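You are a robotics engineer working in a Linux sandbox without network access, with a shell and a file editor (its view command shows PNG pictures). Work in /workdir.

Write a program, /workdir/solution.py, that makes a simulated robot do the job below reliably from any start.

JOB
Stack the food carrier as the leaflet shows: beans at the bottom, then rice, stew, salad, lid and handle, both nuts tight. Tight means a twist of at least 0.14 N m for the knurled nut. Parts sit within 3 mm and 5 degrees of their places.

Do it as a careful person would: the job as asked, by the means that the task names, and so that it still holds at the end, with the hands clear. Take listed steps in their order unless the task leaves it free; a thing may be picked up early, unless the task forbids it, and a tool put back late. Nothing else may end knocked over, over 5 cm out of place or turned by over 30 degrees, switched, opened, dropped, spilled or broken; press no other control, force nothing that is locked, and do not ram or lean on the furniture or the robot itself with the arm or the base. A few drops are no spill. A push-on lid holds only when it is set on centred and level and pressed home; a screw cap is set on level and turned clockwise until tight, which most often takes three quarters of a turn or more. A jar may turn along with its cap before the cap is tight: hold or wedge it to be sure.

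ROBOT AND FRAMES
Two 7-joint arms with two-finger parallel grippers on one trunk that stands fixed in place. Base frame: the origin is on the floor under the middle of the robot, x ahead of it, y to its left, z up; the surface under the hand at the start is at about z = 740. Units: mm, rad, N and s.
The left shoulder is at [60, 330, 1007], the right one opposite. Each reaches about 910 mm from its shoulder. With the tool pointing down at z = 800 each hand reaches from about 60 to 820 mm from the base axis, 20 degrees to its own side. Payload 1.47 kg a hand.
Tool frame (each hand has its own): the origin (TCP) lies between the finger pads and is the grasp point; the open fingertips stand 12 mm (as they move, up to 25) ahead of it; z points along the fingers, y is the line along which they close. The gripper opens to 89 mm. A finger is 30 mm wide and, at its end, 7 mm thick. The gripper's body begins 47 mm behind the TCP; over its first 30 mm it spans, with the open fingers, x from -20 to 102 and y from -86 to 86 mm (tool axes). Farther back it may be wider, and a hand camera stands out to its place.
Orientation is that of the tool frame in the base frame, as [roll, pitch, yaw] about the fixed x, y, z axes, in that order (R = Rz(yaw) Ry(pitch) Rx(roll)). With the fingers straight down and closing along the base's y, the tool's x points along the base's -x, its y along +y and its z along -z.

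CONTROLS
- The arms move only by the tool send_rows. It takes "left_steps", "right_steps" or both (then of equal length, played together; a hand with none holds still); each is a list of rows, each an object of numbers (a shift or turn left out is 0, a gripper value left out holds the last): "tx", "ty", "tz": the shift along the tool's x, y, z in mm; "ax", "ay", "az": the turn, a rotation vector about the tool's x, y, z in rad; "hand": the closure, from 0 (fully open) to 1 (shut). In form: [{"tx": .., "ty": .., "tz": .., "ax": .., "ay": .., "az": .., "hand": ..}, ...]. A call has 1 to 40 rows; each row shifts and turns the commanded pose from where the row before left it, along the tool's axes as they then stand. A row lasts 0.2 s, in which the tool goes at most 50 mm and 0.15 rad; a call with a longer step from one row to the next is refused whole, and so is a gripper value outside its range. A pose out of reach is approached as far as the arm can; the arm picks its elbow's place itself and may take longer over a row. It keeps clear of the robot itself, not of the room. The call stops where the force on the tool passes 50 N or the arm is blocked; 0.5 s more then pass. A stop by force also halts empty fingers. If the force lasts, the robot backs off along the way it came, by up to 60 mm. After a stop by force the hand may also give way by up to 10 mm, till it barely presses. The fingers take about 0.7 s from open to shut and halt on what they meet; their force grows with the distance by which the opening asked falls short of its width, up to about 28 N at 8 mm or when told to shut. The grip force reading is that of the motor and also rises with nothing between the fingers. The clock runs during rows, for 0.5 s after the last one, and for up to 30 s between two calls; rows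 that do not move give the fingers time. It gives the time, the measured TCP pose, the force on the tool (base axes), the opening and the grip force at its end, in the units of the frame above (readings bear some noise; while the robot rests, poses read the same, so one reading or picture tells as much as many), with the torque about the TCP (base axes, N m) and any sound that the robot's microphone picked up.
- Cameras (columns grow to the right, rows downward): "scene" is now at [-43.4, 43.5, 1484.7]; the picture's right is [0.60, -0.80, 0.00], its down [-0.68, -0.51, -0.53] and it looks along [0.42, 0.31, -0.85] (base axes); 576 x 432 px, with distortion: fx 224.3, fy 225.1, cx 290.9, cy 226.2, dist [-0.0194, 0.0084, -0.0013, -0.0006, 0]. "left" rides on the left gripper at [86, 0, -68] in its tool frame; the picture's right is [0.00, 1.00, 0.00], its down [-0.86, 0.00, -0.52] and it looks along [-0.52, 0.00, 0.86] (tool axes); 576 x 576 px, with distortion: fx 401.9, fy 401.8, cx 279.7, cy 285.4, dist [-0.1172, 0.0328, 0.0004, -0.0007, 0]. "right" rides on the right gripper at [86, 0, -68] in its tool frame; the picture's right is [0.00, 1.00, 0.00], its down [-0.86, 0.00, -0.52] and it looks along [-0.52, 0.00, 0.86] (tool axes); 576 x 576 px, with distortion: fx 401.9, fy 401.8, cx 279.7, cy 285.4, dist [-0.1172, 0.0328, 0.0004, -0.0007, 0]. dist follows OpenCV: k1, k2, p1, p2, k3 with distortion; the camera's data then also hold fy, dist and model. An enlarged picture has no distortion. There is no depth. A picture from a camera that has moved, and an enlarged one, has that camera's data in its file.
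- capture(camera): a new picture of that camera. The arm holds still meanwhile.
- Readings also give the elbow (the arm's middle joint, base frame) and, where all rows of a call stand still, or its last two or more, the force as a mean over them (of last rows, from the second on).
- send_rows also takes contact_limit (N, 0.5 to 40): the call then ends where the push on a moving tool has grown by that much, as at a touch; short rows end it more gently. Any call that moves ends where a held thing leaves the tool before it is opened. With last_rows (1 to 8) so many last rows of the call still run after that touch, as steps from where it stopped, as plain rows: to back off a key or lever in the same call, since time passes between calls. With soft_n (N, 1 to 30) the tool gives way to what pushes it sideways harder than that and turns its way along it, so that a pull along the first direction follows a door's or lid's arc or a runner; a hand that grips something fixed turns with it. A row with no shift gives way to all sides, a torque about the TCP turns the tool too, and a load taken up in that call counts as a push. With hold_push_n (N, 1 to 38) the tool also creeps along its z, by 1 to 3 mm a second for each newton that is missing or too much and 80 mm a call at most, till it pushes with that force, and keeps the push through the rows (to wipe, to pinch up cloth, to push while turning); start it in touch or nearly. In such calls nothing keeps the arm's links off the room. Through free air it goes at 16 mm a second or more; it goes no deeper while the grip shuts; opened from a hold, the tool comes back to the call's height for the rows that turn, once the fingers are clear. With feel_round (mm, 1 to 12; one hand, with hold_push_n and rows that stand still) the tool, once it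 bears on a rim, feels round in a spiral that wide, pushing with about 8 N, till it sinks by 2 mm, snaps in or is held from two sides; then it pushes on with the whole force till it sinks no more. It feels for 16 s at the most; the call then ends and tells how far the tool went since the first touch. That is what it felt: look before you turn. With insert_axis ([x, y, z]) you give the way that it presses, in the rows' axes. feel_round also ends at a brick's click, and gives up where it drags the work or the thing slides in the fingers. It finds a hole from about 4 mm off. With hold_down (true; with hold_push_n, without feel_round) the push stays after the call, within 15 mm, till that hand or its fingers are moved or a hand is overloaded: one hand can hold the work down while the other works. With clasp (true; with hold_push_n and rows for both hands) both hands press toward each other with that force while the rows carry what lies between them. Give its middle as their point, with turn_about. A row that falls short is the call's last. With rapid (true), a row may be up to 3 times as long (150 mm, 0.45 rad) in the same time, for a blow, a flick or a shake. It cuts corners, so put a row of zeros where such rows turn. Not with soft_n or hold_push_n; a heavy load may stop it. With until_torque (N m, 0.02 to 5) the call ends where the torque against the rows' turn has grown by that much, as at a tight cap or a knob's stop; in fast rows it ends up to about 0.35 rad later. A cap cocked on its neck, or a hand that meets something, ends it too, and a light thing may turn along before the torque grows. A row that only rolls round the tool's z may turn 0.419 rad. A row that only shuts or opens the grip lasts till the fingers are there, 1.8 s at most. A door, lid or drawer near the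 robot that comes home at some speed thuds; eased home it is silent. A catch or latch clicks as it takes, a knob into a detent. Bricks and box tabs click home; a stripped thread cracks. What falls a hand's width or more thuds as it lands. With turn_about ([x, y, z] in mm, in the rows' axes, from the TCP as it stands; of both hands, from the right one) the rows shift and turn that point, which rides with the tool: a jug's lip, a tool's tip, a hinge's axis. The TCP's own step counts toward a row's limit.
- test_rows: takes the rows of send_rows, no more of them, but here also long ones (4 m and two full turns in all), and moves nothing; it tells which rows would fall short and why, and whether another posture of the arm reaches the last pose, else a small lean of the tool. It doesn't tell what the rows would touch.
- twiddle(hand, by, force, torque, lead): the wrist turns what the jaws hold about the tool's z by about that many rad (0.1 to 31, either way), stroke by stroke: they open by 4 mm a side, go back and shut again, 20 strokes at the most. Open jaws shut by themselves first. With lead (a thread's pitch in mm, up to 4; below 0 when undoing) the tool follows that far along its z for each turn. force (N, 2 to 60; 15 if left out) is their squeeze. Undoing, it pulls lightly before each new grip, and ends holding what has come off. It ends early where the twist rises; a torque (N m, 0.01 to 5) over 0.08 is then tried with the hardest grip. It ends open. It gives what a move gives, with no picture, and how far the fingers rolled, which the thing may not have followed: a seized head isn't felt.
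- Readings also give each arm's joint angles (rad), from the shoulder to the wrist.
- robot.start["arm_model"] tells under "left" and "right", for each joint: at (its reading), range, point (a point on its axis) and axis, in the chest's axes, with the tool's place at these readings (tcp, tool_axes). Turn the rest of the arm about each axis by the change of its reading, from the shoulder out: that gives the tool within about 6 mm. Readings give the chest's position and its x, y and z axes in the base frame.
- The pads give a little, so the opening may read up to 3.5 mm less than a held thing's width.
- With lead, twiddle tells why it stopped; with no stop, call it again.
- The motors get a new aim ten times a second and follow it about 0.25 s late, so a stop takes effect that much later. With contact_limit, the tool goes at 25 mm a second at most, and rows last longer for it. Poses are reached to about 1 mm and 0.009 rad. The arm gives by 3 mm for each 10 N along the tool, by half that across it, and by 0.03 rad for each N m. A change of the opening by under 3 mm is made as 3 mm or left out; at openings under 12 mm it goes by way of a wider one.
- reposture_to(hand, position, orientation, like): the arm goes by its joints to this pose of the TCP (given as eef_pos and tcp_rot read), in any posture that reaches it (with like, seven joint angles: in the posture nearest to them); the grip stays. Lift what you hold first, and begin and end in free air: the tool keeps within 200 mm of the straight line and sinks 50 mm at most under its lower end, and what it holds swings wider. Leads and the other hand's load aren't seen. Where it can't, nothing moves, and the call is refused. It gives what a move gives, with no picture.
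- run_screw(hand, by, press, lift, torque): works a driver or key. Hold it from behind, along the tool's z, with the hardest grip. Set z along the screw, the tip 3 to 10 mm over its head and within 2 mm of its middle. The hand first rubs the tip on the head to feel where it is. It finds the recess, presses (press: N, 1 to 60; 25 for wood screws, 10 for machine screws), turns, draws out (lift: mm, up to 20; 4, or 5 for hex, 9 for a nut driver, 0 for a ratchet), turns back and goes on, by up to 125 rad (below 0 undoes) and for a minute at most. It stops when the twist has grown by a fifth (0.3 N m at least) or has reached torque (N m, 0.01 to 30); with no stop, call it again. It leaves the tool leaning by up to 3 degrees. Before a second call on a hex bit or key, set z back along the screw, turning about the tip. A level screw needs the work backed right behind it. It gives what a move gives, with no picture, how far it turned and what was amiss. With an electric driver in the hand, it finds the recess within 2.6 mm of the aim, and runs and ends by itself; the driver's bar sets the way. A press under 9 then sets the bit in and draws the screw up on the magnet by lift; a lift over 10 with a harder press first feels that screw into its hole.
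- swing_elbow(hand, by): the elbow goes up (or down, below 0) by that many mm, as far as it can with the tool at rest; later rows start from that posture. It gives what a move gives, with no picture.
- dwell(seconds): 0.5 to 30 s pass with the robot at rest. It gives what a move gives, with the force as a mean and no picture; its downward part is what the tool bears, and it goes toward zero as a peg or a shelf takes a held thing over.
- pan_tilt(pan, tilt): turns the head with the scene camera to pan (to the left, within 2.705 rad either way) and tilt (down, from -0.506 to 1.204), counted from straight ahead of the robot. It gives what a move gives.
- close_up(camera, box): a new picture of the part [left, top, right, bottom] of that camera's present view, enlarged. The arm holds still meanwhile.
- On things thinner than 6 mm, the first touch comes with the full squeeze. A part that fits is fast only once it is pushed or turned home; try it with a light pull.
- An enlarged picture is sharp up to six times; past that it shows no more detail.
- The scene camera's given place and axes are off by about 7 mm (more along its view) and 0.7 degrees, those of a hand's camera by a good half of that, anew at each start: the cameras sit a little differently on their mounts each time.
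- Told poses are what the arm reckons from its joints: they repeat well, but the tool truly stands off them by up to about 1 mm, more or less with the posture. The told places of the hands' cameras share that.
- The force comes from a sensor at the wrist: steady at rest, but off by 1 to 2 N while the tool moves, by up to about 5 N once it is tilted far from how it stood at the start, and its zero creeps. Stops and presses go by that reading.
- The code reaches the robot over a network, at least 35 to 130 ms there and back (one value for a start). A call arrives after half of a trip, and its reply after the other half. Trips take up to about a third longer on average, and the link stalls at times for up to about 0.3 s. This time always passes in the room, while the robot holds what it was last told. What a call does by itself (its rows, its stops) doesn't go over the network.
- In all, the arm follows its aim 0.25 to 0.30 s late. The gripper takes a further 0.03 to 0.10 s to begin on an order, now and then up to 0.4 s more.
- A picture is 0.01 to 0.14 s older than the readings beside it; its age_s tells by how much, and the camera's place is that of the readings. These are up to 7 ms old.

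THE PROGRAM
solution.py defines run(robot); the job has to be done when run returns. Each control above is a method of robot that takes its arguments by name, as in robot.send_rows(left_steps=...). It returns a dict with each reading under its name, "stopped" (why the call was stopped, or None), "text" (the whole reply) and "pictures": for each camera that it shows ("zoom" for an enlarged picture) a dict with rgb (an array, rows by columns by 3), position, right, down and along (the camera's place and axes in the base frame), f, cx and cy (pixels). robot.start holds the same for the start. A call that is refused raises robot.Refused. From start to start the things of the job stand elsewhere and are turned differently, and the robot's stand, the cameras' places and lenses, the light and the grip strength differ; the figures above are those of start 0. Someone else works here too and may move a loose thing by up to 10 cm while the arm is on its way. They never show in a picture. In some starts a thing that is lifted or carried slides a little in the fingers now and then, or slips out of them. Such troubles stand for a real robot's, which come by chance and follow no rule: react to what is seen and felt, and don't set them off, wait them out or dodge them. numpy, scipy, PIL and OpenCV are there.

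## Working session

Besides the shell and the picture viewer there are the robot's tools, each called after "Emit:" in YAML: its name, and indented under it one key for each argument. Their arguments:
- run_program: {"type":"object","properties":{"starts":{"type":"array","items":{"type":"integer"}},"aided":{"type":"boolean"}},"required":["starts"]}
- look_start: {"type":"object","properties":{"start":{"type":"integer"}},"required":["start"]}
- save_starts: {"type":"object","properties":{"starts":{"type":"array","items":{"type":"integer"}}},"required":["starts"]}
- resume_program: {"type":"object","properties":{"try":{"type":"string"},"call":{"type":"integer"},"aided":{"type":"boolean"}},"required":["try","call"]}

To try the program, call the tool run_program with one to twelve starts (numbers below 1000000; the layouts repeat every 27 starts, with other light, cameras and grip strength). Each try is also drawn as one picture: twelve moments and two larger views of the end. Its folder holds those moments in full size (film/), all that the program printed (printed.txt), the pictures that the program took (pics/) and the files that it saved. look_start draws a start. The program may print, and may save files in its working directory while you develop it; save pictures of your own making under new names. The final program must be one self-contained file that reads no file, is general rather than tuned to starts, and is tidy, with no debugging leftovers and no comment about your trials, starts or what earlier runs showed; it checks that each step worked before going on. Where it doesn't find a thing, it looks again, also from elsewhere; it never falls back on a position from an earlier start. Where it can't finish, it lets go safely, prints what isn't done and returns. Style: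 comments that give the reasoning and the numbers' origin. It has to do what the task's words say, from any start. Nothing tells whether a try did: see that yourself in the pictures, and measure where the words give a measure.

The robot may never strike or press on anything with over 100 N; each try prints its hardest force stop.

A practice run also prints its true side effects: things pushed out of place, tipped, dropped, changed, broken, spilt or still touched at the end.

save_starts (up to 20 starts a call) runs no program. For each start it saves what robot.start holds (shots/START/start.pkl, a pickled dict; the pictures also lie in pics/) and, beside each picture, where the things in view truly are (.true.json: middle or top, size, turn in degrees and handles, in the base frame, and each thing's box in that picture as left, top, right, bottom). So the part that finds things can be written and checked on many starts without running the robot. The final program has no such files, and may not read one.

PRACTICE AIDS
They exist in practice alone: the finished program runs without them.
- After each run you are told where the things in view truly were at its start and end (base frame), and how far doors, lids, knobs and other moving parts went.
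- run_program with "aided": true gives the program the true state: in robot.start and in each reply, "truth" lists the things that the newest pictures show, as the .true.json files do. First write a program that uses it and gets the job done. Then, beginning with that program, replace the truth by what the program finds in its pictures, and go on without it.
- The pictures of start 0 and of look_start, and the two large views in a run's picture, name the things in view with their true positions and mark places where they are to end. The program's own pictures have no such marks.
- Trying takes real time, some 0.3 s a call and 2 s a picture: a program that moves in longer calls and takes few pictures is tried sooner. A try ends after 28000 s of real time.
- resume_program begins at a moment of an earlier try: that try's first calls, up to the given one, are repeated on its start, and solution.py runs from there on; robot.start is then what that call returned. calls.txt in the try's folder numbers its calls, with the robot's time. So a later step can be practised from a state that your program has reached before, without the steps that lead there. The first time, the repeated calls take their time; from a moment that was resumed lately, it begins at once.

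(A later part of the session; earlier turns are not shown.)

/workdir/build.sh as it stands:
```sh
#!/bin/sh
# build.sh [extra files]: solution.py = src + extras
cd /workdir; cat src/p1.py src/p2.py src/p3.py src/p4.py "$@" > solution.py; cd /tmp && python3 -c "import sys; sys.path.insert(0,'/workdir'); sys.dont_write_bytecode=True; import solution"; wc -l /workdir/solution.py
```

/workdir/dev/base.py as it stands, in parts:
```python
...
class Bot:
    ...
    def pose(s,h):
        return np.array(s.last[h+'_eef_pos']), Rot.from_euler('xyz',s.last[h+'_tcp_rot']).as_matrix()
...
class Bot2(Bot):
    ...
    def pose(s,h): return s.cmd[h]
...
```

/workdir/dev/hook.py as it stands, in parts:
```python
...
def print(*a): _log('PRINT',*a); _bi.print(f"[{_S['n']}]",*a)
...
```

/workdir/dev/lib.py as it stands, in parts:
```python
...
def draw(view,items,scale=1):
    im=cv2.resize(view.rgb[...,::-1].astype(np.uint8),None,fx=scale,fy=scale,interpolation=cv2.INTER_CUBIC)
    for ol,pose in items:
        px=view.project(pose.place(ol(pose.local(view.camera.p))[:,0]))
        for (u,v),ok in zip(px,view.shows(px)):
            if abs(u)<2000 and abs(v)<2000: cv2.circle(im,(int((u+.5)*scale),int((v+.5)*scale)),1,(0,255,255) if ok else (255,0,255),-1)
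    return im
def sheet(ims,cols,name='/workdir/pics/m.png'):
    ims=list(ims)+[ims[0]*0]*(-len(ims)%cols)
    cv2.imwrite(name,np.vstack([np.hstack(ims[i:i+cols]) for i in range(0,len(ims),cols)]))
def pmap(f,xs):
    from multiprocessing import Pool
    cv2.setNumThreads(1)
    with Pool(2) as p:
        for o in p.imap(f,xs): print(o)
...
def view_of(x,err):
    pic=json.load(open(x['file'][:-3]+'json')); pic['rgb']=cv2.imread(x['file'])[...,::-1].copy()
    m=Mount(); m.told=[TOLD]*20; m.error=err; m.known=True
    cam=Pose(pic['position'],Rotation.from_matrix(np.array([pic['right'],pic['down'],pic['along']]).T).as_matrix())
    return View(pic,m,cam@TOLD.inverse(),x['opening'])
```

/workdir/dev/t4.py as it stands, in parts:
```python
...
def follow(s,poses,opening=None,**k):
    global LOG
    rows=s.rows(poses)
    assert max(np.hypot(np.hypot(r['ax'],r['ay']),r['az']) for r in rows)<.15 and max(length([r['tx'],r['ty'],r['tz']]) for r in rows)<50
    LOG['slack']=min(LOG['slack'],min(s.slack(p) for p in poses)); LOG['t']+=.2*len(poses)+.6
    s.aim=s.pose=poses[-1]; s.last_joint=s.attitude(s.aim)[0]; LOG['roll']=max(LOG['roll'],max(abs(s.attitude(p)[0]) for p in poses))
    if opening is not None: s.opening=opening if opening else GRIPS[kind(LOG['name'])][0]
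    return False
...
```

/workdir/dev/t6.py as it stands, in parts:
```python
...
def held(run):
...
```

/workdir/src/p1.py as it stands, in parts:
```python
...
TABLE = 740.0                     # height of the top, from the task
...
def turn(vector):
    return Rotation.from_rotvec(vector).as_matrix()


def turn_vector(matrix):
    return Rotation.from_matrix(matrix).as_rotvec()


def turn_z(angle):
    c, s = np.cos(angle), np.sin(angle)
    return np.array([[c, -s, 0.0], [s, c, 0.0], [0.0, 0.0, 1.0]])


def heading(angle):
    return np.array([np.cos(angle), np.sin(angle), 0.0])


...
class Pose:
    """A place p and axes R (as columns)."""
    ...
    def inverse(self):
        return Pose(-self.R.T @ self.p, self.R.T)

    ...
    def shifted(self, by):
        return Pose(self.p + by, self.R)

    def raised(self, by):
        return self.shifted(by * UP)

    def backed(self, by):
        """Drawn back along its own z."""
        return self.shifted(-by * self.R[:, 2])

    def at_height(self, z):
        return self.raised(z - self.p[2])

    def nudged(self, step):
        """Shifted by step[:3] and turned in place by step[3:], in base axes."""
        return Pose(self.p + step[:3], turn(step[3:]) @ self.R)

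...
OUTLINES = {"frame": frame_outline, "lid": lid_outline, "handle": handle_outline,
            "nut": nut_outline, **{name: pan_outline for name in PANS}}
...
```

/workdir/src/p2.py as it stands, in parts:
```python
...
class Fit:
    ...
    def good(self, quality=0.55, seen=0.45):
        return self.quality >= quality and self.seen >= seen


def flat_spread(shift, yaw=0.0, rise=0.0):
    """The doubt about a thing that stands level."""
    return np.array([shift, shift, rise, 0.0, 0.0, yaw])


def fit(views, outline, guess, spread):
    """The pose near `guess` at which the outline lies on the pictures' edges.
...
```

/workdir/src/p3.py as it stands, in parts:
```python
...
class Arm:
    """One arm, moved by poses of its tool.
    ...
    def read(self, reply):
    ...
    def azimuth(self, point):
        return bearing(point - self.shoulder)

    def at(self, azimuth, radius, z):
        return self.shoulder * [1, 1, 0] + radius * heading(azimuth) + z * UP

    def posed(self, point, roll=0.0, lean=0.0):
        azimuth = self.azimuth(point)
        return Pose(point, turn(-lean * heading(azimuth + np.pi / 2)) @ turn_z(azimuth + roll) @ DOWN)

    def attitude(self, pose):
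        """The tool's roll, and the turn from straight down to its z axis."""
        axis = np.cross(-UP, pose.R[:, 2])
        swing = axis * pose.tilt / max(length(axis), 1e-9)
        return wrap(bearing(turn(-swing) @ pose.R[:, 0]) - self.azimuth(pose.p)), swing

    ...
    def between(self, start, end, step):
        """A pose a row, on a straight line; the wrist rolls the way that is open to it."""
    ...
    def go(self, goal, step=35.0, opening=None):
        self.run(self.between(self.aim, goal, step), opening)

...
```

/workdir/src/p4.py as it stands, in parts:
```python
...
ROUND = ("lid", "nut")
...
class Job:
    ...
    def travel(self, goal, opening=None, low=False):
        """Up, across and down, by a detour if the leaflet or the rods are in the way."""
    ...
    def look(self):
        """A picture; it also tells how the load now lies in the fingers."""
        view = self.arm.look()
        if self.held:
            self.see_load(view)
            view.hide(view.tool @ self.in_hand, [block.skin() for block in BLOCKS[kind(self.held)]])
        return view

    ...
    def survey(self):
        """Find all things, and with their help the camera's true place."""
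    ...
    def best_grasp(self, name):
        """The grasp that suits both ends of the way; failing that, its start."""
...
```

```bash
cd /workdir
cat > dev/e1.py <<'E'
def run(robot):
    np.set_printoptions(suppress=True,precision=2,linewidth=200)
    f=open('log.txt','w')
    other = Arm(robot, "right")
    other.go(other.posed(other.at(0.1, 280, TABLE + 360), other.attitude(other.aim)[0]), 45.0)
    arm=Arm(robot,'left')
    def rep(tag):
        e=arm.pose.p-arm.aim.p; r=turn_vector(arm.pose.R@arm.aim.R.T)*1000
        print(tag,(e@turn_z(.2)).round(1),(r@turn_z(.2)).round(0),file=f)
    arm.go(arm.aim.at_height(1100))
    for rad,roll in ((470,0.3),(600,-1.2)):
        P=arm.posed(arm.at(.2,rad,1030),roll)
        for d in ([60,0,0],[-60,0,0],[0,60,0],[0,-60,0],[0,0,60],[0,0,-30]):
            arm.go(P.shifted(d)); arm.follow(arm.between(arm.aim,P,24)+[P]); rep(f'A {d}')
            arm.follow([P]*3); rep('   rest')
        for d in (.3,.3,.3,.3,.6,-.6,-.6,-.6,1,-1,1,-1,2,-2):
            g=arm.aim.shifted(d*heading(.2+np.pi/2)); arm.follow([g,g]); rep(f'By {d}')
        for d in (.3,.3,.3,.3,.6,-.6,-.6,-.6,1,-1,1,-1,2,-2):
            g=arm.aim.shifted(d*heading(.2)); arm.follow([g,g]); rep(f'Bx {d}')
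        arm.go(P.raised(70)); rep('top')
        for k in range(8):
            arm.follow(arm.between(arm.aim,arm.aim.raised(-3),1.01)); rep('C')
        for k in range(6):
            arm.follow(arm.between(arm.aim,arm.aim.raised(-10),5.01)); rep('D')
        for k in range(6):
            g=arm.aim; arm.follow([g.raised(6),g.raised(6),g]); rep('E')
        for k in range(6):
            g=arm.aim; arm.follow([g.shifted(a*heading(k*1.+i*2.4)) for i,a in enumerate((3,2,1.4,1,.7,.4))]+[g]); rep('F')
E
./build.sh dev/e1.py
```

```text
1509 /workdir/solution.py
```

Emit:
run_program:
  starts: [2,24]
  aided: true

```text
start 2: the program ran to its end; ended at 184 s after 148 calls; force stops 0; side effects: none; picture: runs/012_start2/film.png
truly, at the start (base frame, mm): carrier frame middle [539.0, 533.0, 843.0], turned 17.0 degrees; black bean pan middle [425.0, 303.0, 763.0], turned -92.0 degrees; white rice pan middle [561.0, 736.0, 763.0], turned -101.0 degrees; red stew pan middle [385.0, 728.0, 763.0], turned -96.0 degrees; green salad pan middle [575.0, 314.0, 763.0], turned -89.0 degrees; carrier lid middle [563.0, 971.0, 751.0], turned -49.0 degrees; carrying handle middle [362.0, 513.0, 764.0], turned 99.0 degrees; knurled nut middle [375.0, 178.0, 748.0], turned -27.0 degrees; knurled nut middle [583.0, 84.0, 748.0], turned 111.0 degrees
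truly, at the end (base frame, mm): carrier frame middle [539.0, 533.0, 843.0], turned 17.0 degrees; black bean pan middle [425.0, 303.0, 763.0], turned -92.0 degrees; white rice pan middle [561.0, 736.0, 763.0], turned -101.0 degrees; red stew pan middle [385.0, 728.0, 763.0], turned -96.0 degrees; green salad pan middle [575.0, 314.0, 763.0], turned -89.0 degrees; carrying handle middle [362.0, 513.0, 764.0], turned 99.0 degrees; knurled nut middle [375.0, 178.0, 748.0], turned -27.0 degrees; knurled nut middle [583.0, 84.0, 748.0], turned 111.0 degrees; food carrier leaflet middle [763.0, 557.0, 873.0], turned -90.0 degrees; washing-up liquid middle [950.0, 520.0, 1012.0], turned 90.0 degrees; sticky bowl middle [1030.0, 390.0, 926.0], turned -157.0 degrees

start 24: the program ran to its end; ended at 190 s after 148 calls; force stops 0; side effects: none; picture: runs/012_start24/film.png
truly, at the start (base frame, mm): carrier frame middle [701.0, 392.0, 843.0], turned -81.0 degrees; black bean pan middle [540.0, 26.0, 763.0], turned -115.0 degrees; white rice pan middle [720.0, 624.0, 763.0], turned -90.0 degrees; red stew pan middle [538.0, 635.0, 763.0], turned -122.0 degrees; green salad pan middle [728.0, 157.0, 763.0], turned -95.0 degrees; carrier lid middle [766.0, 840.0, 751.0], turned 110.0 degrees; carrying handle middle [557.0, 367.0, 764.0], turned -122.0 degrees; knurled nut middle [737.0, 37.0, 748.0], turned -95.0 degrees; knurled nut middle [696.0, -68.0, 748.0], turned -131.0 degrees
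truly, at the end (base frame, mm): carrier frame middle [701.0, 392.0, 843.0], turned -81.0 degrees; black bean pan middle [540.0, 26.0, 763.0], turned -115.0 degrees; white rice pan middle [720.0, 624.0, 763.0], turned -90.0 degrees; red stew pan middle [538.0, 635.0, 763.0], turned -122.0 degrees; green salad pan middle [728.0, 157.0, 763.0], turned -95.0 degrees; carrier lid middle [766.0, 840.0, 751.0], turned 110.0 degrees; carrying handle middle [557.0, 367.0, 764.0], turned -122.0 degrees; knurled nut middle [737.0, 37.0, 748.0], turned -95.0 degrees; knurled nut middle [696.0, -68.0, 748.0], turned -131.0 degrees; food carrier leaflet middle [908.0, 380.0, 873.0], turned -90.0 degrees
```

```bash
cd /workdir; f(){ tr -s ' ' | sed 's/\[ /[/g; s/ \]/]/g; s/\.\]/]/g; s/\. / /g'; }; paste <(head -67 runs/012_start2/log.txt | f) <(tail -67 runs/012_start24/log.txt | f | sed 's/^[^[]*\(\[[0-9, -]*\] \)\?//') | expand -t 52
```

```text
A [60, 0, 0] [-0.2 -0.1 -0.3] [1 2 4]               [0 -0.1 0.5] [-4 -3 -4]
 rest [-0 -0.4 -0.3] [0 4 4]                        [0.1 -0.2 0.2] [-5 -1 -4]
A [-60, 0, 0] [0.8 -0.2 -0.5] [0 4 4]               [0.5 -0.4 -0.3] [-2 -0 -2]
 rest [0.6 0.1 -0.4] [0 4 4]                        [0.4 -0.3 0.1] [-2 -0 -2]
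A [0, 60, 0] [0.1 -0.7 -0.2] [1 2 4]                [0.3 0.2 0.1] [-2 -0 -2]
 rest [0.3 -0.4 -0.2] [0 4 4]                       [0.3 0.2 0] [-2 -0 -2]
A [0, -60, 0] [0.3 0.2 -0.6] [0 4 4]                [0.1 0.1 0.1] [-4 -1 -2]
 rest [0.2 -0.1 -0.5] [0 4 4]                       [0.2 -0 0.1] [-2 -0 -2]
A [0, 0, 60] [0.5 -0.1 -0.7] [0 4 4]                [-0 -0.3 0] [-2 -0 -2]
 rest [0.5 -0.2 -0.4] [0 4 4]                       [0.1 -0.3 0.2] [-2 -0 -2]
A [0, 0, -30] [-0.1 -0.6 -0.4] [1 2 4]              [0.3 -0.5 0.8] [-1 -2 -2]
 rest [-0.1 -0.5 -0.6] [0 4 4]                      [0.4 -0.5 0.6] [-2 -0 -2]
By 0.3 [0.8 -0.2 -0.7] [0 4 4]                      [0.3 0.4 0.6] [-2 -0 -2]
By 0.3 [0.8 -0.5 -0.5] [0 4 4]                      [0.3 0.1 0.7] [-2 -0 -2]
By 0.3 [0.2 0.3 -0.6] [0 4 4]                       [0.3 -0.2 0.7] [-2 -0 -2]
By 0.3 [0.3 -0.1 -0.7] [0 4 4]                      [0.3 -0.6 0.7] [-2 -0 -2]
By 0.6 [-0 0.2 -0.4] [0 4 4]                        [0.1 -0.1 0.7] [-2 -0 -2]
By -0.6 [0.3 -0.2 -0.7] [0 4 4]                     [0.1 0.5 0.6] [-2 -0 -2]
By -0.6 [0.2 0.5 -0.7] [0 4 4]                      [0.2 -0 0.6] [-2 -0 -2]
By -0.6 [0.7 0.1 -0.6] [0 4 4]                      [0.3 -0.5 0.5] [-2 -0 -2]
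By 1 [0.3 0.2 -0.6] [0 4 4]                         [0 -0.2 0.3] [-2 -0 -2]
By -1 [0.6 0.2 -0.4] [0 4 4]                        [0.3 -0.3 0.7] [-2 -0 -2]
By 1 [0.2 0 -0.7] [0 4 4]                           [0.3 -0.2 0.5] [-2 -0 -2]
By -1 [0.7 0.1 -0.5] [0 4 4]                        [0.2 -0.2 0.8] [-2 -0 -2]
By 2 [0.1 -0 -0.6] [0 4 4]                          [0 -0.2 0.5] [-2 -0 -2]
By -2 [0.9 -0 -0.7] [0 4 4]                         [0.3 -0.5 0.7] [-2 -0 -2]
Bx 0.3 [0.6 -0 -0.7] [0 4 4]                        [-0 -0.5 0.7] [-2 -0 -2]
Bx 0.3 [0.3 -0 -0.7] [0 4 4]                        [0.4 -0.4 0.7] [-2 -0 -2]
Bx 0.3 [-0 -0 -0.7] [0 4 4]                         [0 -0.4 0.7] [-2 -0 -2]
Bx 0.3 [0.2 -0.1 -0.6] [0 4 4]                      [-0.3 -0.4 0.7] [-2 -0 -2]
Bx 0.6 [0.5 -0.4 -0.4] [0 4 4]                      [0.4 -0.2 0.5] [-2 -0 -2]
Bx -0.6 [0 0.1 -0.5] [0 4 4]                        [1 -0.2 0.6] [-2 -0 -2]
Bx -0.6 [0.6 -0 -0.5] [0 4 4]                       [0.8 -0.4 0.6] [-2 -0 -2]
Bx -0.6 [0.2 -0.3 -0.4] [0 4 4]                     [0.1 -0.4 0.4] [-2 -0 -2]
Bx 1 [0.1 0.1 -0.4] [0 4 4]                         [0.2 -0.3 0.4] [-2 -0 -2]
Bx -1 [0.3 -0.2 -0.6] [0 4 4]                       [0.1 -0.3 0.7] [-2 -0 -2]
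Bx 1 [0.3 0.1 -0.4] [0 4 4]                         [0.3 -0.2 0.4] [-2 -0 -2]
Bx -1 [0.4 -0.4 -0.4] [0 4 4]                       [0.2 -0.2 0.7] [-2 -0 -2]
Bx 2 [0.6 -0.5 -0.5] [0 4 4]                        [0.1 -0.1 0.6] [-2 -0 -2]
Bx -2 [0.2 -0.3 -0.7] [0 4 4]                       [0.5 -0.2 0.4] [-2 -0 -2]
top [0.3 0.1 -0.3] [1 2 4]                          [0.5 0.3 0] [-3 -3 -2]
C [0.5 0.1 -0.3] [0 4 4]                            [0.6 0.3 0.3] [-2 -0 -2]
C [0.5 0.3 -0.6] [0 4 4]                            [0.6 -0 0.2] [-2 -0 -2]
C [0.9 0.2 0.1] [0 4 4]                             [0.8 -0.3 0.1] [-2 -0 -2]
C [0.9 -0 -0.5] [0 4 4]                             [0.8 -0.5 0.8] [-2 -0 -2]
C [0.5 0.1 0.1] [0 4 4]                             [0.6 -0.3 0.6] [-2 -0 -2]
C [0.6 0.2 -0.2] [0 4 4]                            [-0.2 -0.4 0.2] [-3 -3 -2]
C [0.6 0.1 -0.9] [0 4 4]                            [0.5 -0.5 0.3] [-2 -0 -2]
C [0.4 0 -0.2] [1 2 4]                              [0.3 0.3 0.5] [-3 -3 -2]
D [0.3 0.4 -0.6] [0 4 4]                            [0.4 -0.3 0.3] [-2 -0 -2]
D [0.5 0.2 -0.6] [0 4 4]                            [0.6 -0 0.2] [-2 -0 -2]
D [0.1 0.3 -0.8] [0 4 4]                            [0.6 0.3 0.7] [-1 -2 -2]
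D [-0.4 -0.1 -0.8] [0 4 4]                          [0.5 -0.2 1.2] [-1 -2 -2]
D [0.1 -0.2 -0.7] [0 4 4]                           [0.5 -0.3 0.5] [-1 -2 -2]
D [0.4 -0 -0.8] [0 4 4]                             [0.4 -0.2 0.3] [-2 -0 -2]
E [0.4 -0 -0.6] [0 4 4]                             [0.2 0.4 -0.4] [-2 -0 -2]
E [0.4 -0 -0.5] [0 4 4]                             [0.5 -0.3 1] [-3 -3 -2]
E [0.6 -0.1 -0.4] [0 4 4]                           [0.5 -0.1 0] [-2 -0 -2]
E [0.6 -0.1 -0.3] [0 4 4]                           [0.4 -0.3 0.2] [-2 -0 -2]
E [0.6 -0.1 -0.6] [0 4 4]                           [0.3 -0.7 0.6] [-2 -0 -2]
E [0.4 -0 -0.1] [0 4 4]                             [0.3 -1.1 0.5] [-1 -2 -2]
F [0.2 0.1 -0.6] [0 4 4]                            [0.5 -1 0.5] [-2 -0 -2]
F [0 0.2 -0.3] [0 4 4]                              [1 -0.8 0.2] [-2 -0 -2]
F [0.1 0.1 -0.4] [0 4 4]                            [0.3 -1 0.2] [-2 -0 -2]
F [0.5 -0.3 -0.4] [0 4 4]                           [0.5 -0.3 0.5] [-2 -0 -2]
F [0.2 -0.2 -0.6] [0 4 4]                           [0.3 -0.2 0.5] [-2 -0 -2]
F [0.6 -0.4 -0.5] [0 4 4]                           [0.4 -0.4 0.6] [-2 -0 -2]
```

```bash
cd /workdir && cat > dev/e1.py <<'E'
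def run(robot):
    np.set_printoptions(suppress=True,precision=2,linewidth=200)
    f=open('log.txt','w',buffering=1)
    other = Arm(robot, "right")
    other.go(other.posed(other.at(0.1, 280, TABLE + 360), other.attitude(other.aim)[0]), 45.0)
    job=Job(robot); job.survey(); arm=job.arm
    place=job.places['rice']; P=(place@job.best_grasp('rice')).backed(45)
    job.travel(P,27.0); v=arm.look(); true=fit([v],pan_outline,place,flat_spread(2,.02,1)).pose; Z=turn_z(arm.azimuth(P.p)); v0=v.tool; a0=arm.aim
    def rep(tag):
        aim=arm.aim; v=arm.look(); arm.aim=aim
        r=fit([v],pan_outline,true,flat_spread(.7,.005,.7)); T=true@r.pose.inverse()@v.tool
        def d(A): return ((A.p-aim.p)@Z).round(1),round(turn_vector(A.R@aim.R.T)[2]*1000)
        print(tag,'read',*d(arm.pose),'cam',*d(v.tool),'seen',*d(T),file=f)
    for d in (.3,.3,.3,.3,.3,.3,-.3,-.3,-.3,-.3,-.3,-.3):
        g=arm.aim.shifted(d*Z[:,1]); arm.follow([g,g]); rep(f'y {d}')
    for d in (.3,.3,.3,.3,.3,-.3,-.3,-.3,-.3,-.3):
        g=arm.aim.shifted(d*Z[:,0]); arm.follow([g,g]); rep(f'x {d}')
    for d in (3,3,3,3,-3,-3,-3,-3):
        g=arm.aim.nudged(np.array([0,0,0,0,0,d/1000])); arm.follow([g,g]); rep(f'yaw {d}')
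    for d in (5,5,5,5,-5,-5,-5,-5):
        arm.follow(arm.between(arm.aim,arm.aim.raised(d),1.01)); rep(f'z {d}')
E
./build.sh dev/e1.py
```

```text
1502 /workdir/solution.py
```

Emit:
run_program:
  starts: [24]
  aided: true

```text
start 24: the program ran to its end; ended at 86 s after 92 calls; force stops 0; side effects: none; picture: runs/013_start24/film.png
truly, at the start (base frame, mm): carrier frame middle [701.0, 392.0, 843.0], turned -81.0 degrees; black bean pan middle [540.0, 26.0, 763.0], turned -115.0 degrees; white rice pan middle [720.0, 624.0, 763.0], turned -90.0 degrees; red stew pan middle [538.0, 635.0, 763.0], turned -122.0 degrees; green salad pan middle [728.0, 157.0, 763.0], turned -95.0 degrees; carrier lid middle [766.0, 840.0, 751.0], turned 110.0 degrees; carrying handle middle [557.0, 367.0, 764.0], turned -122.0 degrees; knurled nut middle [737.0, 37.0, 748.0], turned -95.0 degrees; knurled nut middle [696.0, -68.0, 748.0], turned -131.0 degrees
truly, at the end (base frame, mm): carrier frame middle [701.0, 392.0, 843.0], turned -81.0 degrees; black bean pan middle [540.0, 26.0, 763.0], turned -115.0 degrees; white rice pan middle [720.0, 624.0, 763.0], turned -90.0 degrees; red stew pan middle [538.0, 635.0, 763.0], turned -122.0 degrees; green salad pan middle [728.0, 157.0, 763.0], turned -95.0 degrees; carrier lid middle [766.0, 840.0, 751.0], turned 110.0 degrees; carrying handle middle [557.0, 367.0, 764.0], turned -122.0 degrees; knurled nut middle [737.0, 37.0, 748.0], turned -95.0 degrees; knurled nut middle [696.0, -68.0, 748.0], turned -131.0 degrees; food carrier leaflet middle [908.0, 380.0, 873.0], turned -90.0 degrees
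```

```bash
cd /workdir && tr -s ' ' < runs/013_start24/log.txt | sed 's/\[ /[/g; s/ \]/]/g; s/\.\]/]/g; s/\. / /g'
```

```text
y 0.3 read [0.6 -0.5 0.2] 0 cam [0.1 -0.2 0.3] 0 seen [0.1 -0.3 0.4] 0
y 0.3 read [0.6 -0.8 0.1] 0 cam [0.1 -0.6 0.3] 0 seen [0.1 -0.6 0.3] 0
y 0.3 read [-0.3 0.3 0.3] 0 cam [-0.4 0.2 0.1] 0 seen [-0.6 0.3 0.4] 0
y 0.3 read [-0.3 -0.2 0.2] 0 cam [-0.4 -0.2 0.1] 0 seen [-0.6 -0.1 0.3] 0
y 0.3 read [-0.3 -0.5 0.2] 0 cam [-0.4 -0.5 0.1] 0 seen [-0.6 -0.4 0.3] 0
y 0.3 read [-0.3 -0.8 0.2] 0 cam [-0.4 -0.8 0.1] 0 seen [-0.6 -0.7 0.3] 0
y -0.3 read [-0.3 -0.5 0.2] 0 cam [-0.4 -0.5 0.1] 0 seen [-0.5 -0.4 0.3] 0
y -0.3 read [-0.3 -0.2 0.2] 0 cam [-0.3 -0.2 0.1] 0 seen [-0.5 -0.1 0.3] 0
y -0.3 read [-0.3 0.1 0.2] 0 cam [-0.3 0.1 0.1] 0 seen [-0.5 0.1 0.3] 0
y -0.3 read [0.6 -0.8 -0] 0 cam [0.4 -0.8 0] 0 seen [0.3 -0.8 0.3] 0
y -0.3 read [0.6 -0.4 -0] 0 cam [0.5 -0.5 0.2] 0 seen [0.3 -0.5 0.4] 0
y -0.3 read [0.6 -0.1 -0] 0 cam [0.5 -0.1 0.1] 0 seen [0.3 -0.1 0.3] 0
x 0.3 read [0.3 -0.1 -0] 0 cam [0.1 -0 0.2] 0 seen [0 -0.1 0.4] 0
x 0.3 read [-0 -0.1 -0] 0 cam [-0.2 -0.1 0.2] 0 seen [-0.3 -0.1 0.4] 0
x 0.3 read [-0.3 -0.1 -0] 0 cam [-0.4 -0.1 0.1] 0 seen [-0.6 -0.1 0.3] 0
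x 0.3 read [0.3 -0.3 -0] 0 cam [0.4 -0.4 0] 0 seen [0.1 -0.3 0.3] 0
x 0.3 read [-0.1 -0.3 -0.1] 0 cam [0.1 -0.4 0] 0 seen [-0.2 -0.3 0.3] 0
x -0.3 read [0.2 -0.3 -0.1] 0 cam [0.4 -0.5 0] 0 seen [0.1 -0.3 0.3] 0
x -0.3 read [0.5 -0.3 -0.1] 0 cam [0.7 -0.4 0] 0 seen [0.4 -0.3 0.3] 0
x -0.3 read [-0 -0.2 -0] 0 cam [-0.2 -0.1 -0] 0 seen [-0.3 -0.1 0.3] 0
x -0.3 read [0.3 -0.2 0.1] 0 cam [0.1 -0.1 0] 0 seen [-0 -0.1 0.3] 0
x -0.3 read [0.6 -0.2 0.1] 0 cam [0.4 -0.1 0] 0 seen [0.3 -0 0.3] 0
yaw 3 read [0.6 -0.2 0.1] -3 cam [0.4 -0.1 0] -3 seen [0.3 -0 0.3] -3
yaw 3 read [0.6 -0.2 0.1] 3 cam [0.6 -0.3 0.1] 3 seen [0.3 -0 0.3] 3
yaw 3 read [0.6 -0.1 0.1] 0 cam [0.6 -0.3 0.1] 0 seen [0.3 -0 0.3] 0
yaw 3 read [0.6 -0.2 0.1] -3 cam [0.6 -0.3 0.1] -3 seen [0.3 -0 0.3] -3
yaw -3 read [0.6 -0.2 0.1] 0 cam [0.6 -0.3 0.1] 0 seen [0.3 -0 0.3] 0
yaw -3 read [0.6 -0.2 0.1] 3 cam [0.6 -0.2 0.1] 3 seen [0.3 -0 0.3] 3
yaw -3 read [0.6 -0.2 0.1] 6 cam [0.6 -0.2 0.1] 6 seen [0.3 0 0.3] 6
yaw -3 read [0.6 -0.2 0.1] 0 cam [0.6 -0.1 0] 0 seen [0.3 -0 0.3] 0
z 5 read [0.1 0 0.5] 0 cam [0.2 -0.1 0.7] 0 seen [-0 0.1 0.8] 0
z 5 read [0.1 0 0.3] 0 cam [0.3 -0.2 0.3] 0 seen [-0.1 0.2 0.3] 0
z 5 read [0.6 0 -0.5] 0 cam [0.4 0.1 -0.8] 0 seen [0.2 0.2 -0.3] 0
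z 5 read [0.2 0.2 0.5] 0 cam [0.3 0.1 0.4] 0 seen [-0.1 0.3 0.7] 1
z -5 read [0.1 -0.3 -0] 0 cam [0.4 -0.4 -0] 0 seen [0.1 -0.3 0.3] 1
z -5 read [0.3 -0.3 0.5] 0 cam [0.2 -0.3 0.1] 0 seen [0.1 -0.2 0.5] 0
z -5 read [-0.2 -0.3 0.3] 0 cam [-0 -0 0.1] 0 seen [-0.2 -0.1 0.4] 0
z -5 read [0.3 -0.1 0.1] 0 cam [0.2 -0.2 0.4] 0 seen [0 0 0.5] 0
```

```bash
cd /workdir
grep -h -i -A3 "twiddle\|twist\|rolled" runs/008_start1/printed.txt | cut -c1-420 | head -30; grep -h "as was asked" runs/00[4-8]*/printed.txt | head -2 | cut -c1-400; tail -12 runs/008_start1/calls.txt; grep -h "fit sight_rods  q.* s0.50" runs/011_start{2,8,13,14}/log.txt | sed 's/.* d //' | tr -d '[]' | awk '{printf "(%s %s %s y%s) ", $1,$2,$3,$6}'
```

```text
 {'stopped': None, 'clock': 311.7, 'left_eef_pos': [592.4, 410.4, 969.3], 'left_tcp_rot': [3.135, 0.005, 3.042], 'left_force': [-0.1, -0.1, -0.2], 'left_mean force': [-0.02, -0.13, -0.19], 'left_moment': [0.01, -0.04, 0.01], 'left_grip_width': 37.6, 'left_finger_force': 0.1, 'left_joint angles': [-1.141, 0.485, 1.204, 1.738, -0.485, 1.248, -3.06], 'left_elbow': [168.1, 449.0, 1256.9], 'fingers rolled': 19.024, 'strok
   T knurled nut [593.0, 409.0, 945.0] 9.0 0 [937.0, 953.0]
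   T knurled nut [630.0, 208.0, 748.0] 104.0 0 [740.0, 756.0]
 {'stopped': None, 'clock': 372.4, 'left_eef_pos': [591.6, 409.8, 966.5], 'left_tcp_rot': [3.133, 0.004, 3.035], 'left_force': [0.1, -0.3, -0.1], 'left_mean force': [0.04, -0.23, -0.22], 'left_moment': [0.05, -0.01, 0.0], 'left_grip_width': 37.6, 'left_finger_force': 0.1, 'left_joint angles': [-1.14, 0.485, 1.199, 1.745, -0.485, 1.241, -3.065], 'left_elbow': [168.9, 449.0, 1257.1], 'fingers rolled': 15.708, 'strokes'
   T knurled nut [592.0, 409.0, 943.0] -170.0 0 [935.0, 951.0]
   T knurled nut [630.0, 208.0, 748.0] 104.0 0 [740.0, 756.0]
 {'stopped': 'the twist at the wrist rose to the torque asked for', 'clock': 407.9, 'left_eef_pos': [591.9, 409.5, 965.2], 'left_tcp_rot': [3.14, 0.007, -2.21], 'left_force': [0.1, 0.0, 0.1], 'left_mean force': [-0.08, -0.03, -0.05], 'left_moment': [0.01, 0.0, 0.0], 'left_grip_width': 37.6, 'left_finger_force': 0.1, 'left_joint angles': [-0.97, 0.356, 0.953, 1.758, -0.318, 1.187, -2.138], 'left_elbow': [168.9, 414.0,
   T knurled nut [591.0, 409.0, 942.0] -172.0 0 [934.0, 950.0]
   T knurled nut [630.0, 208.0, 748.0] 104.0 0 [740.0, 756.0]
shot nut05 [ 86.93   0.18 -67.81] [-0.    0.03  0.04]
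--
 {'stopped': None, 'clock': 494.4, 'left_eef_pos': [587.4, 553.3, 966.8], 'left_tcp_rot': [3.129, -0.005, -2.747], 'left_force': [-0.1, 0.0, -0.1], 'left_mean force': [-0.03, -0.1, -0.12], 'left_moment': [0.0, -0.03, 0.01], 'left_grip_width': 36.4, 'left_finger_force': 0.1, 'left_joint angles': [-0.709, 0.375, 0.379, 1.581, -0.157, 1.22, -3.044], 'left_elbow': [187.9, 415.0, 1262.1], 'fingers rolled': 18.675, 'stroke
   T knurled nut [592.0, 409.0, 942.0] -172.0 0 [934.0, 950.0]
   T knurled nut [588.0, 553.0, 945.0] 133.0 0 [937.0, 953.0]
 {'stopped': None, 'clock': 554.1, 'left_eef_pos': [587.7, 553.9, 964.6], 'left_tcp_rot': [3.14, -0.003, -2.398], 'left_force': [-0.1, -0.1, 0.0], 'left_mean force': [0.01, -0.13, -0.03], 'left_moment': [0.02, -0.04, 0.0], 'left_grip_width': 37.6, 'left_finger_force': 0.1, 'left_joint angles': [-0.581, 0.361, 0.216, 1.588, -0.082, 1.206, -2.747], 'left_elbow': [192.8, 403.9, 1263.0], 'fingers rolled': 15.359, 'stroke
   T knurled nut [592.0, 409.0, 942.0] -172.0 0 [934.0, 950.0]
   T knurled nut [587.0, 553.0, 943.0] -31.0 0 [935.0, 951.0]
 {'stopped': 'the twist at the wrist rose to the torque asked for', 'clock': 597.8, 'left_eef_pos': [587.9, 553.2, 963.8], 'left_tcp_rot': [-3.14, 0.014, 0.419], 'left_force': [0.0, -0.2, 0.0], 'left_mean force': [-0.07, -0.14, 0.0], 'left_moment': [0.03, -0.03, 0.0], 'left_grip_width': 37.6, 'left_finger_force': 0.0, 'left_joint angles': [-0.264, 0.367, -0.166, 1.576, 0.061, 1.218, -0.019], 'left_elbow': [206.1, 378
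   T knurled nut [591.0, 409.0, 942.0] -173.0 0 [934.0, 950.0]
   T knurled nut [589.0, 553.0, 942.0] -51.0 0 [934.0, 950.0]
shot nut15 [ 86.28   0.2  -67.71] [0.04 0.02 0.06]
go [534.2 494.6 943.5] err [-0.   1.1  4.1] [ 0.  0. -0.] F [0.1, -0.1, -3.4] [0.05, 0.21, -0.01] w 4.8 27.1 stopped in row 6 (left hand): the force on the tool changed by as much as was asked; the commanded pose now lies on the row's line, as far along as the tool got t 28.2
go [400. 590. 740.] err [ 0.5  0.6 12.3] [-0.  0. -0.] F [0.0, -0.2, 0.1] [0.02, 0.0, 0.0] w 88.8 0.0 stopped in row 25 (left hand): the force on the tool changed by as much as was asked; the commanded pose now lies on the row's line, as far along as the tool got t 14.3
218 430.6 s send_rows
219 432.1 s dwell
220 432.2 s capture
221 432.4 s capture
222 494.4 s twiddle
223 494.5 s capture
224 554.1 s twiddle
225 554.2 s capture
226 597.8 s twiddle
227 597.9 s capture
228 598.0 s capture
229 599.3 s send_rows
(-0.1 -0. -0. y0.1) (-0.3 -0. 0.1 y-0.) (0.1 -0.2 0. y-0.) (-0.1 -0.1 -0. y0.2) (-0.3 0.2 -0. y-0.3) (0.2 -0.1 0.1 y-0.5) (-0.2 0.1 0. y0.) (0.1 0.2 -0. y0.1) (0.1 0.3 0. y-0.1) (0.2 0.7 0. y-0.2) (0.1 0.1 -0. y0.) (0.2 0.1 0. y0.3) (-0.3 0.1 0. y-0.) (-0.2 0.1 0. y0.1) (-0.2 0.1 0.1 y-0.1) (0.7 0.2 -0. y-0.1) (-0.6 0.3 0. y-0.2) (-0.2 -0.6 0. y0.3) (0.4 0.2 -0. y0.1) (-0. 0.2 0. y-0.1) (0.4 -0.1 -0. y0.2) (0.1 -0.7 0. y0.2) (0.2 -1. -0. y-0.1) (0.1 0.1 0. y0.2) 
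```

```bash
cd /workdir && cat > dev/t9.py <<'E'
exec(open('/workdir/dev/t6.py').read().split("if __name__")[0])
def see(view,name,in_hand):
    spread=np.array([1.5,1.5,1.5,.02,.02,0.0 if name in ROUND else .015]); best=None; n=0
    pads=Pose([0,0,16],np.eye(3))
    for slide,pivot in [(s,p) for p in (0,.07,-.07,.15,-.15) for s in (0,4,8,-4)]:
        g=view.tool@pads@Pose([0,0,slide],turn([0,pivot,0]))@pads.inverse()@in_hand
        r=fit([view],OUTLINES[name],g,spread); n+=1
        if best is None or r.quality>best.quality: best=r
        if best.good(.8,.2): break
    return best,n
def one(run):
    s=''; first={}; Q={}
    for x,err,n,g,T in held(run):
        v=view_of(x,err)
        if n not in first: first[n]=v.tool.inverse()@fit([v],OUTLINES[n],g,np.array([2,2,2,.03,.03,.02*(n not in ROUND)])).pose
        t=time.time(); r,k=see(v,n,first[n]); ih=v.tool.inverse()@r.pose
        h={'lid':11.5,'handle':24,'nut':8}.get(n,23); c=r.pose.place([0,0,h])
        Q.setdefault(n,[]).append((r.quality,r.seen,k,*(c[:2]-T[:2]),abs(np.degrees(r.pose.tilt)-T[4]),time.time()-t))
    for n,q in Q.items():
        q=np.array(q); s+=f"{run[4:]} {n} n{len(q)} q{q[:,0].min():.2f}/{q[:,0].mean():.2f} seen{q[:,1].min():.2f} tries{q[:,2].max():.0f} dxy{q[:,3:5].mean(0).round(1)} max{abs(q[:,3:5]).max():.1f} dtilt{q[:,5].max():.1f} t{q[:,6].mean():.2f}\n"
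    return s.rstrip()
pmap(one,['011_start%d'%s for s in (0,2,8,13,14,24)])
E
python3 dev/t9.py
```

```text
start0 beans n3 q0.35/0.71 seen0.58 tries20 dxy[3.6 3.8] max11.3 dtilt21.0 t0.45
start2 beans n4 q0.84/0.88 seen0.56 tries1 dxy[ 0.3 -0.1] max0.5 dtilt0.7 t0.06
start2 rice n4 q0.83/0.84 seen0.64 tries1 dxy[0.4 0.1] max0.7 dtilt0.4 t0.05
start2 stew n6 q0.83/0.86 seen0.64 tries1 dxy[0.4 0. ] max1.0 dtilt0.5 t0.05
start2 salad n10 q0.84/0.87 seen0.55 tries1 dxy[ 0.5 -0. ] max1.1 dtilt0.9 t0.05
start2 lid n6 q0.15/0.32 seen0.68 tries20 dxy[-8.1 -4.5] max14.0 dtilt37.4 t0.62
start2 handle n5 q0.78/0.86 seen0.57 tries20 dxy[ 0. -0.] max1.0 dtilt2.5 t0.09
start2 nut n6 q0.84/0.89 seen0.65 tries1 dxy[1.  0.1] max1.3 dtilt0.9 t0.02
start8 beans n5 q0.89/0.91 seen0.58 tries1 dxy[ 0.1 -0.2] max0.4 dtilt0.4 t0.05
start8 rice n7 q0.87/0.89 seen0.62 tries1 dxy[-0.  -0.1] max0.8 dtilt0.5 t0.06
start8 stew n7 q0.91/0.93 seen0.61 tries1 dxy[-0.2 -0.1] max0.6 dtilt0.5 t0.06
start8 salad n4 q0.90/0.92 seen0.58 tries1 dxy[-0.2 -0. ] max0.6 dtilt0.4 t0.06
start8 lid n6 q0.28/0.49 seen0.74 tries20 dxy[-0.5  0. ] max2.1 dtilt7.9 t0.61
start8 handle n6 q0.85/0.89 seen0.53 tries1 dxy[ 0.6 -0. ] max1.0 dtilt0.5 t0.02
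start8 nut n7 q0.82/0.85 seen0.66 tries9 dxy[ 0.6 -0.5] max1.9 dtilt8.1 t0.03
start13 beans n5 q0.85/0.86 seen0.57 tries1 dxy[-0.   0.8] max1.0 dtilt0.6 t0.06
start13 rice n7 q0.88/0.90 seen0.61 tries1 dxy[0.1 0.9] max1.4 dtilt0.2 t0.05
start13 stew n4 q0.53/0.67 seen0.61 tries20 dxy[-0.1  0. ] max1.3 dtilt1.5 t0.83
start13 salad n16 q0.82/0.86 seen0.55 tries9 dxy[-0.1  0.5] max1.0 dtilt0.8 t0.15
start13 lid n6 q0.21/0.33 seen0.72 tries20 dxy[-9.6 -1.3] max12.7 dtilt42.5 t0.67
start13 handle n7 q0.80/0.84 seen0.54 tries2 dxy[0.  0.6] max1.0 dtilt2.8 t0.02
start13 nut n13 q0.83/0.93 seen0.65 tries9 dxy[0.3 0.9] max2.3 dtilt4.2 t0.01
start14 beans n4 q0.86/0.90 seen0.58 tries1 dxy[-0.1 -0.3] max0.7 dtilt0.6 t0.06
start14 rice n4 q0.81/0.86 seen0.59 tries1 dxy[-0.2 -0.7] max1.1 dtilt0.2 t0.06
start14 stew n5 q0.86/0.88 seen0.59 tries1 dxy[ 0.3 -0.7] max1.3 dtilt0.3 t0.05
start14 salad n7 q0.85/0.90 seen0.58 tries1 dxy[ 0.2 -0.4] max0.9 dtilt0.6 t0.06
start14 lid n5 q0.85/0.90 seen0.74 tries13 dxy[ 0.4 -0.4] max0.8 dtilt0.6 t0.45
start14 handle n5 q0.84/0.87 seen0.57 tries1 dxy[ 0.1 -0.1] max0.9 dtilt0.9 t0.02
start24 beans n7 q0.82/0.87 seen0.59 tries1 dxy[-0.6 -0.4] max1.1 dtilt0.2 t0.06
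start24 rice n7 q0.86/0.91 seen0.62 tries1 dxy[-0.3 -0.5] max1.3 dtilt0.6 t0.06
start24 stew n42 q0.82/0.90 seen0.62 tries1 dxy[-0.5 -0.7] max1.3 dtilt0.8 t0.07
```

```bash
cd /workdir && grep -h "fit.* lid " runs/011_start2/log.txt | cut -c1-150; cat > dev/t7.py <<'E'
exec(open('/workdir/dev/t6.py').read().split("if __name__")[0])
ims=[]
for a in sys.argv[1:]:
  run,name,k=a.split(',')
  x,err,n,g,T=[h for h in held(run) if h[2]==name][int(k)]
  v=view_of(x,err); r=fit([v],OUTLINES[n],g,np.array([2,2,2,.03,.03,.02*(n not in ROUND)])); print(r.quality,r.pose.p-g.p,np.degrees(r.pose.tilt),T)
  ims.append(draw(v,[(OUTLINES[n],r.pose)],1.2))
sheet(ims,2)
E
python3 dev/t7.py 011_start2,lid,0 011_start13,stew,0
```

```text
[133   224]    fit refresh lid q1.00 s1.00 at [564.  970.7 740. ] yaw0.4 tilt0.0 d [-0.2 -0.2  0. ] [0. 0. 0.] ov60
[135   226]    fit pick lid q1.00 s0.82 at [563.4 970.8 741. ] yaw0.4 tilt0.0 d [-0.6  0.1  1. ] [0. 0. 0.] ov61
[141   233]    fit see_load lid q1.00 s0.75 at [563.6 971.5 757.3] yaw0.5 tilt0.2 d [-0.3 -0.4  0.1] [-0.1  0.1 -0. ] ov62
[147   244]    fit refresh lid q1.00 s1.00 at [468.8 823.  740. ] yaw-0.9 tilt0.0 d [ 0.9 -0.5  0. ] [0. 0. 0.] ov63
[149   246]    fit pick lid q0.99 s0.90 at [468.6 823.4 740.7] yaw-0.9 tilt0.0 d [-0.3  0.4  0.7] [0. 0. 0.] ov64
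[155   253]    fit see_load lid q1.00 s0.77 at [468.5 823.4 756.6] yaw-1.0 tilt0.0 d [-0.1 -0.2 -0.5] [0.1 0.1 0. ] ov65
[157   258]    fit see_load lid q0.95 s0.77 at [402.3 516.3 958.7] yaw-28.3 tilt0.3 d [ 0. -0. -0.] [0. 0. 0.] ov66
[159   261]    fit see_load lid q0.91 s0.78 at [538.5 560.2 960.3] yaw-28.3 tilt0.1 d [ 0.1 -0.   0. ] [0.  0.1 0. ] ov67
[161   264]    fit see_load lid q0.93 s0.77 at [537.6 533.7 919.1] yaw-28.7 tilt0.5 d [-0.1  0.  -0. ] [-0. -0. -0.] ov71
[163   265]    fit see_load lid q0.96 s0.78 at [538.2 533.4 918.7] yaw-28.7 tilt0.2 d [ 0.  0. -0.] [-0.  0.  0.] ov72
[169   273]    fit inspect lid q0.97 s1.00 at [538.5 533.2 905.7] yaw16.6 tilt0.1 d [-1.2 -0.3 -0.8] [-0.1 -0.1 -0. ] ov73
[169   273]    fit inspect lid q0.93 s1.00 at [539.5 533.1 740.2] yaw16.6 tilt0.0 d [-0.2 -0.4 -0.3] [0. 0. 0.] ov74
0.9545454545454546 [-0.01 -0.02 -0.09] 0.3593220651319935 [563. 971. 756. -49.   0.]
0.946969696969697 [-0.14  0.52 -0.44] 1.037128914108293 [545. 602. 753.  89.   1.]
```

View /workdir/pics/m.png

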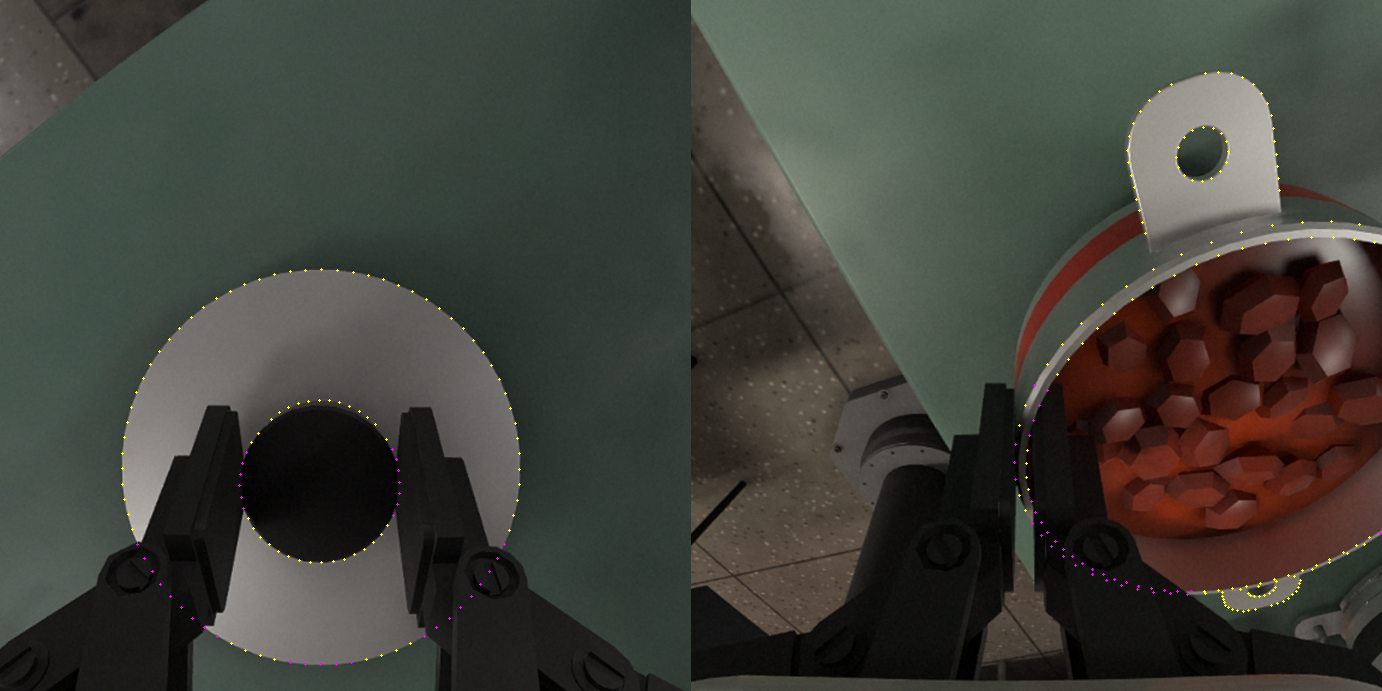

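```bash
cd /workdir && python3 dev/t7.py 011_start13,stew,1 011_start13,stew,3
```

```text
0.8248175182481752 [ 0.25 -0.19 -0.69] 2.1022401963593635 [513. 347. 954.  -5.   2.]
0.8832116788321168 [ 0.09  0.06 -0.81] 0.5289064179070458 [655. 377. 911.  -2.   0.]
```

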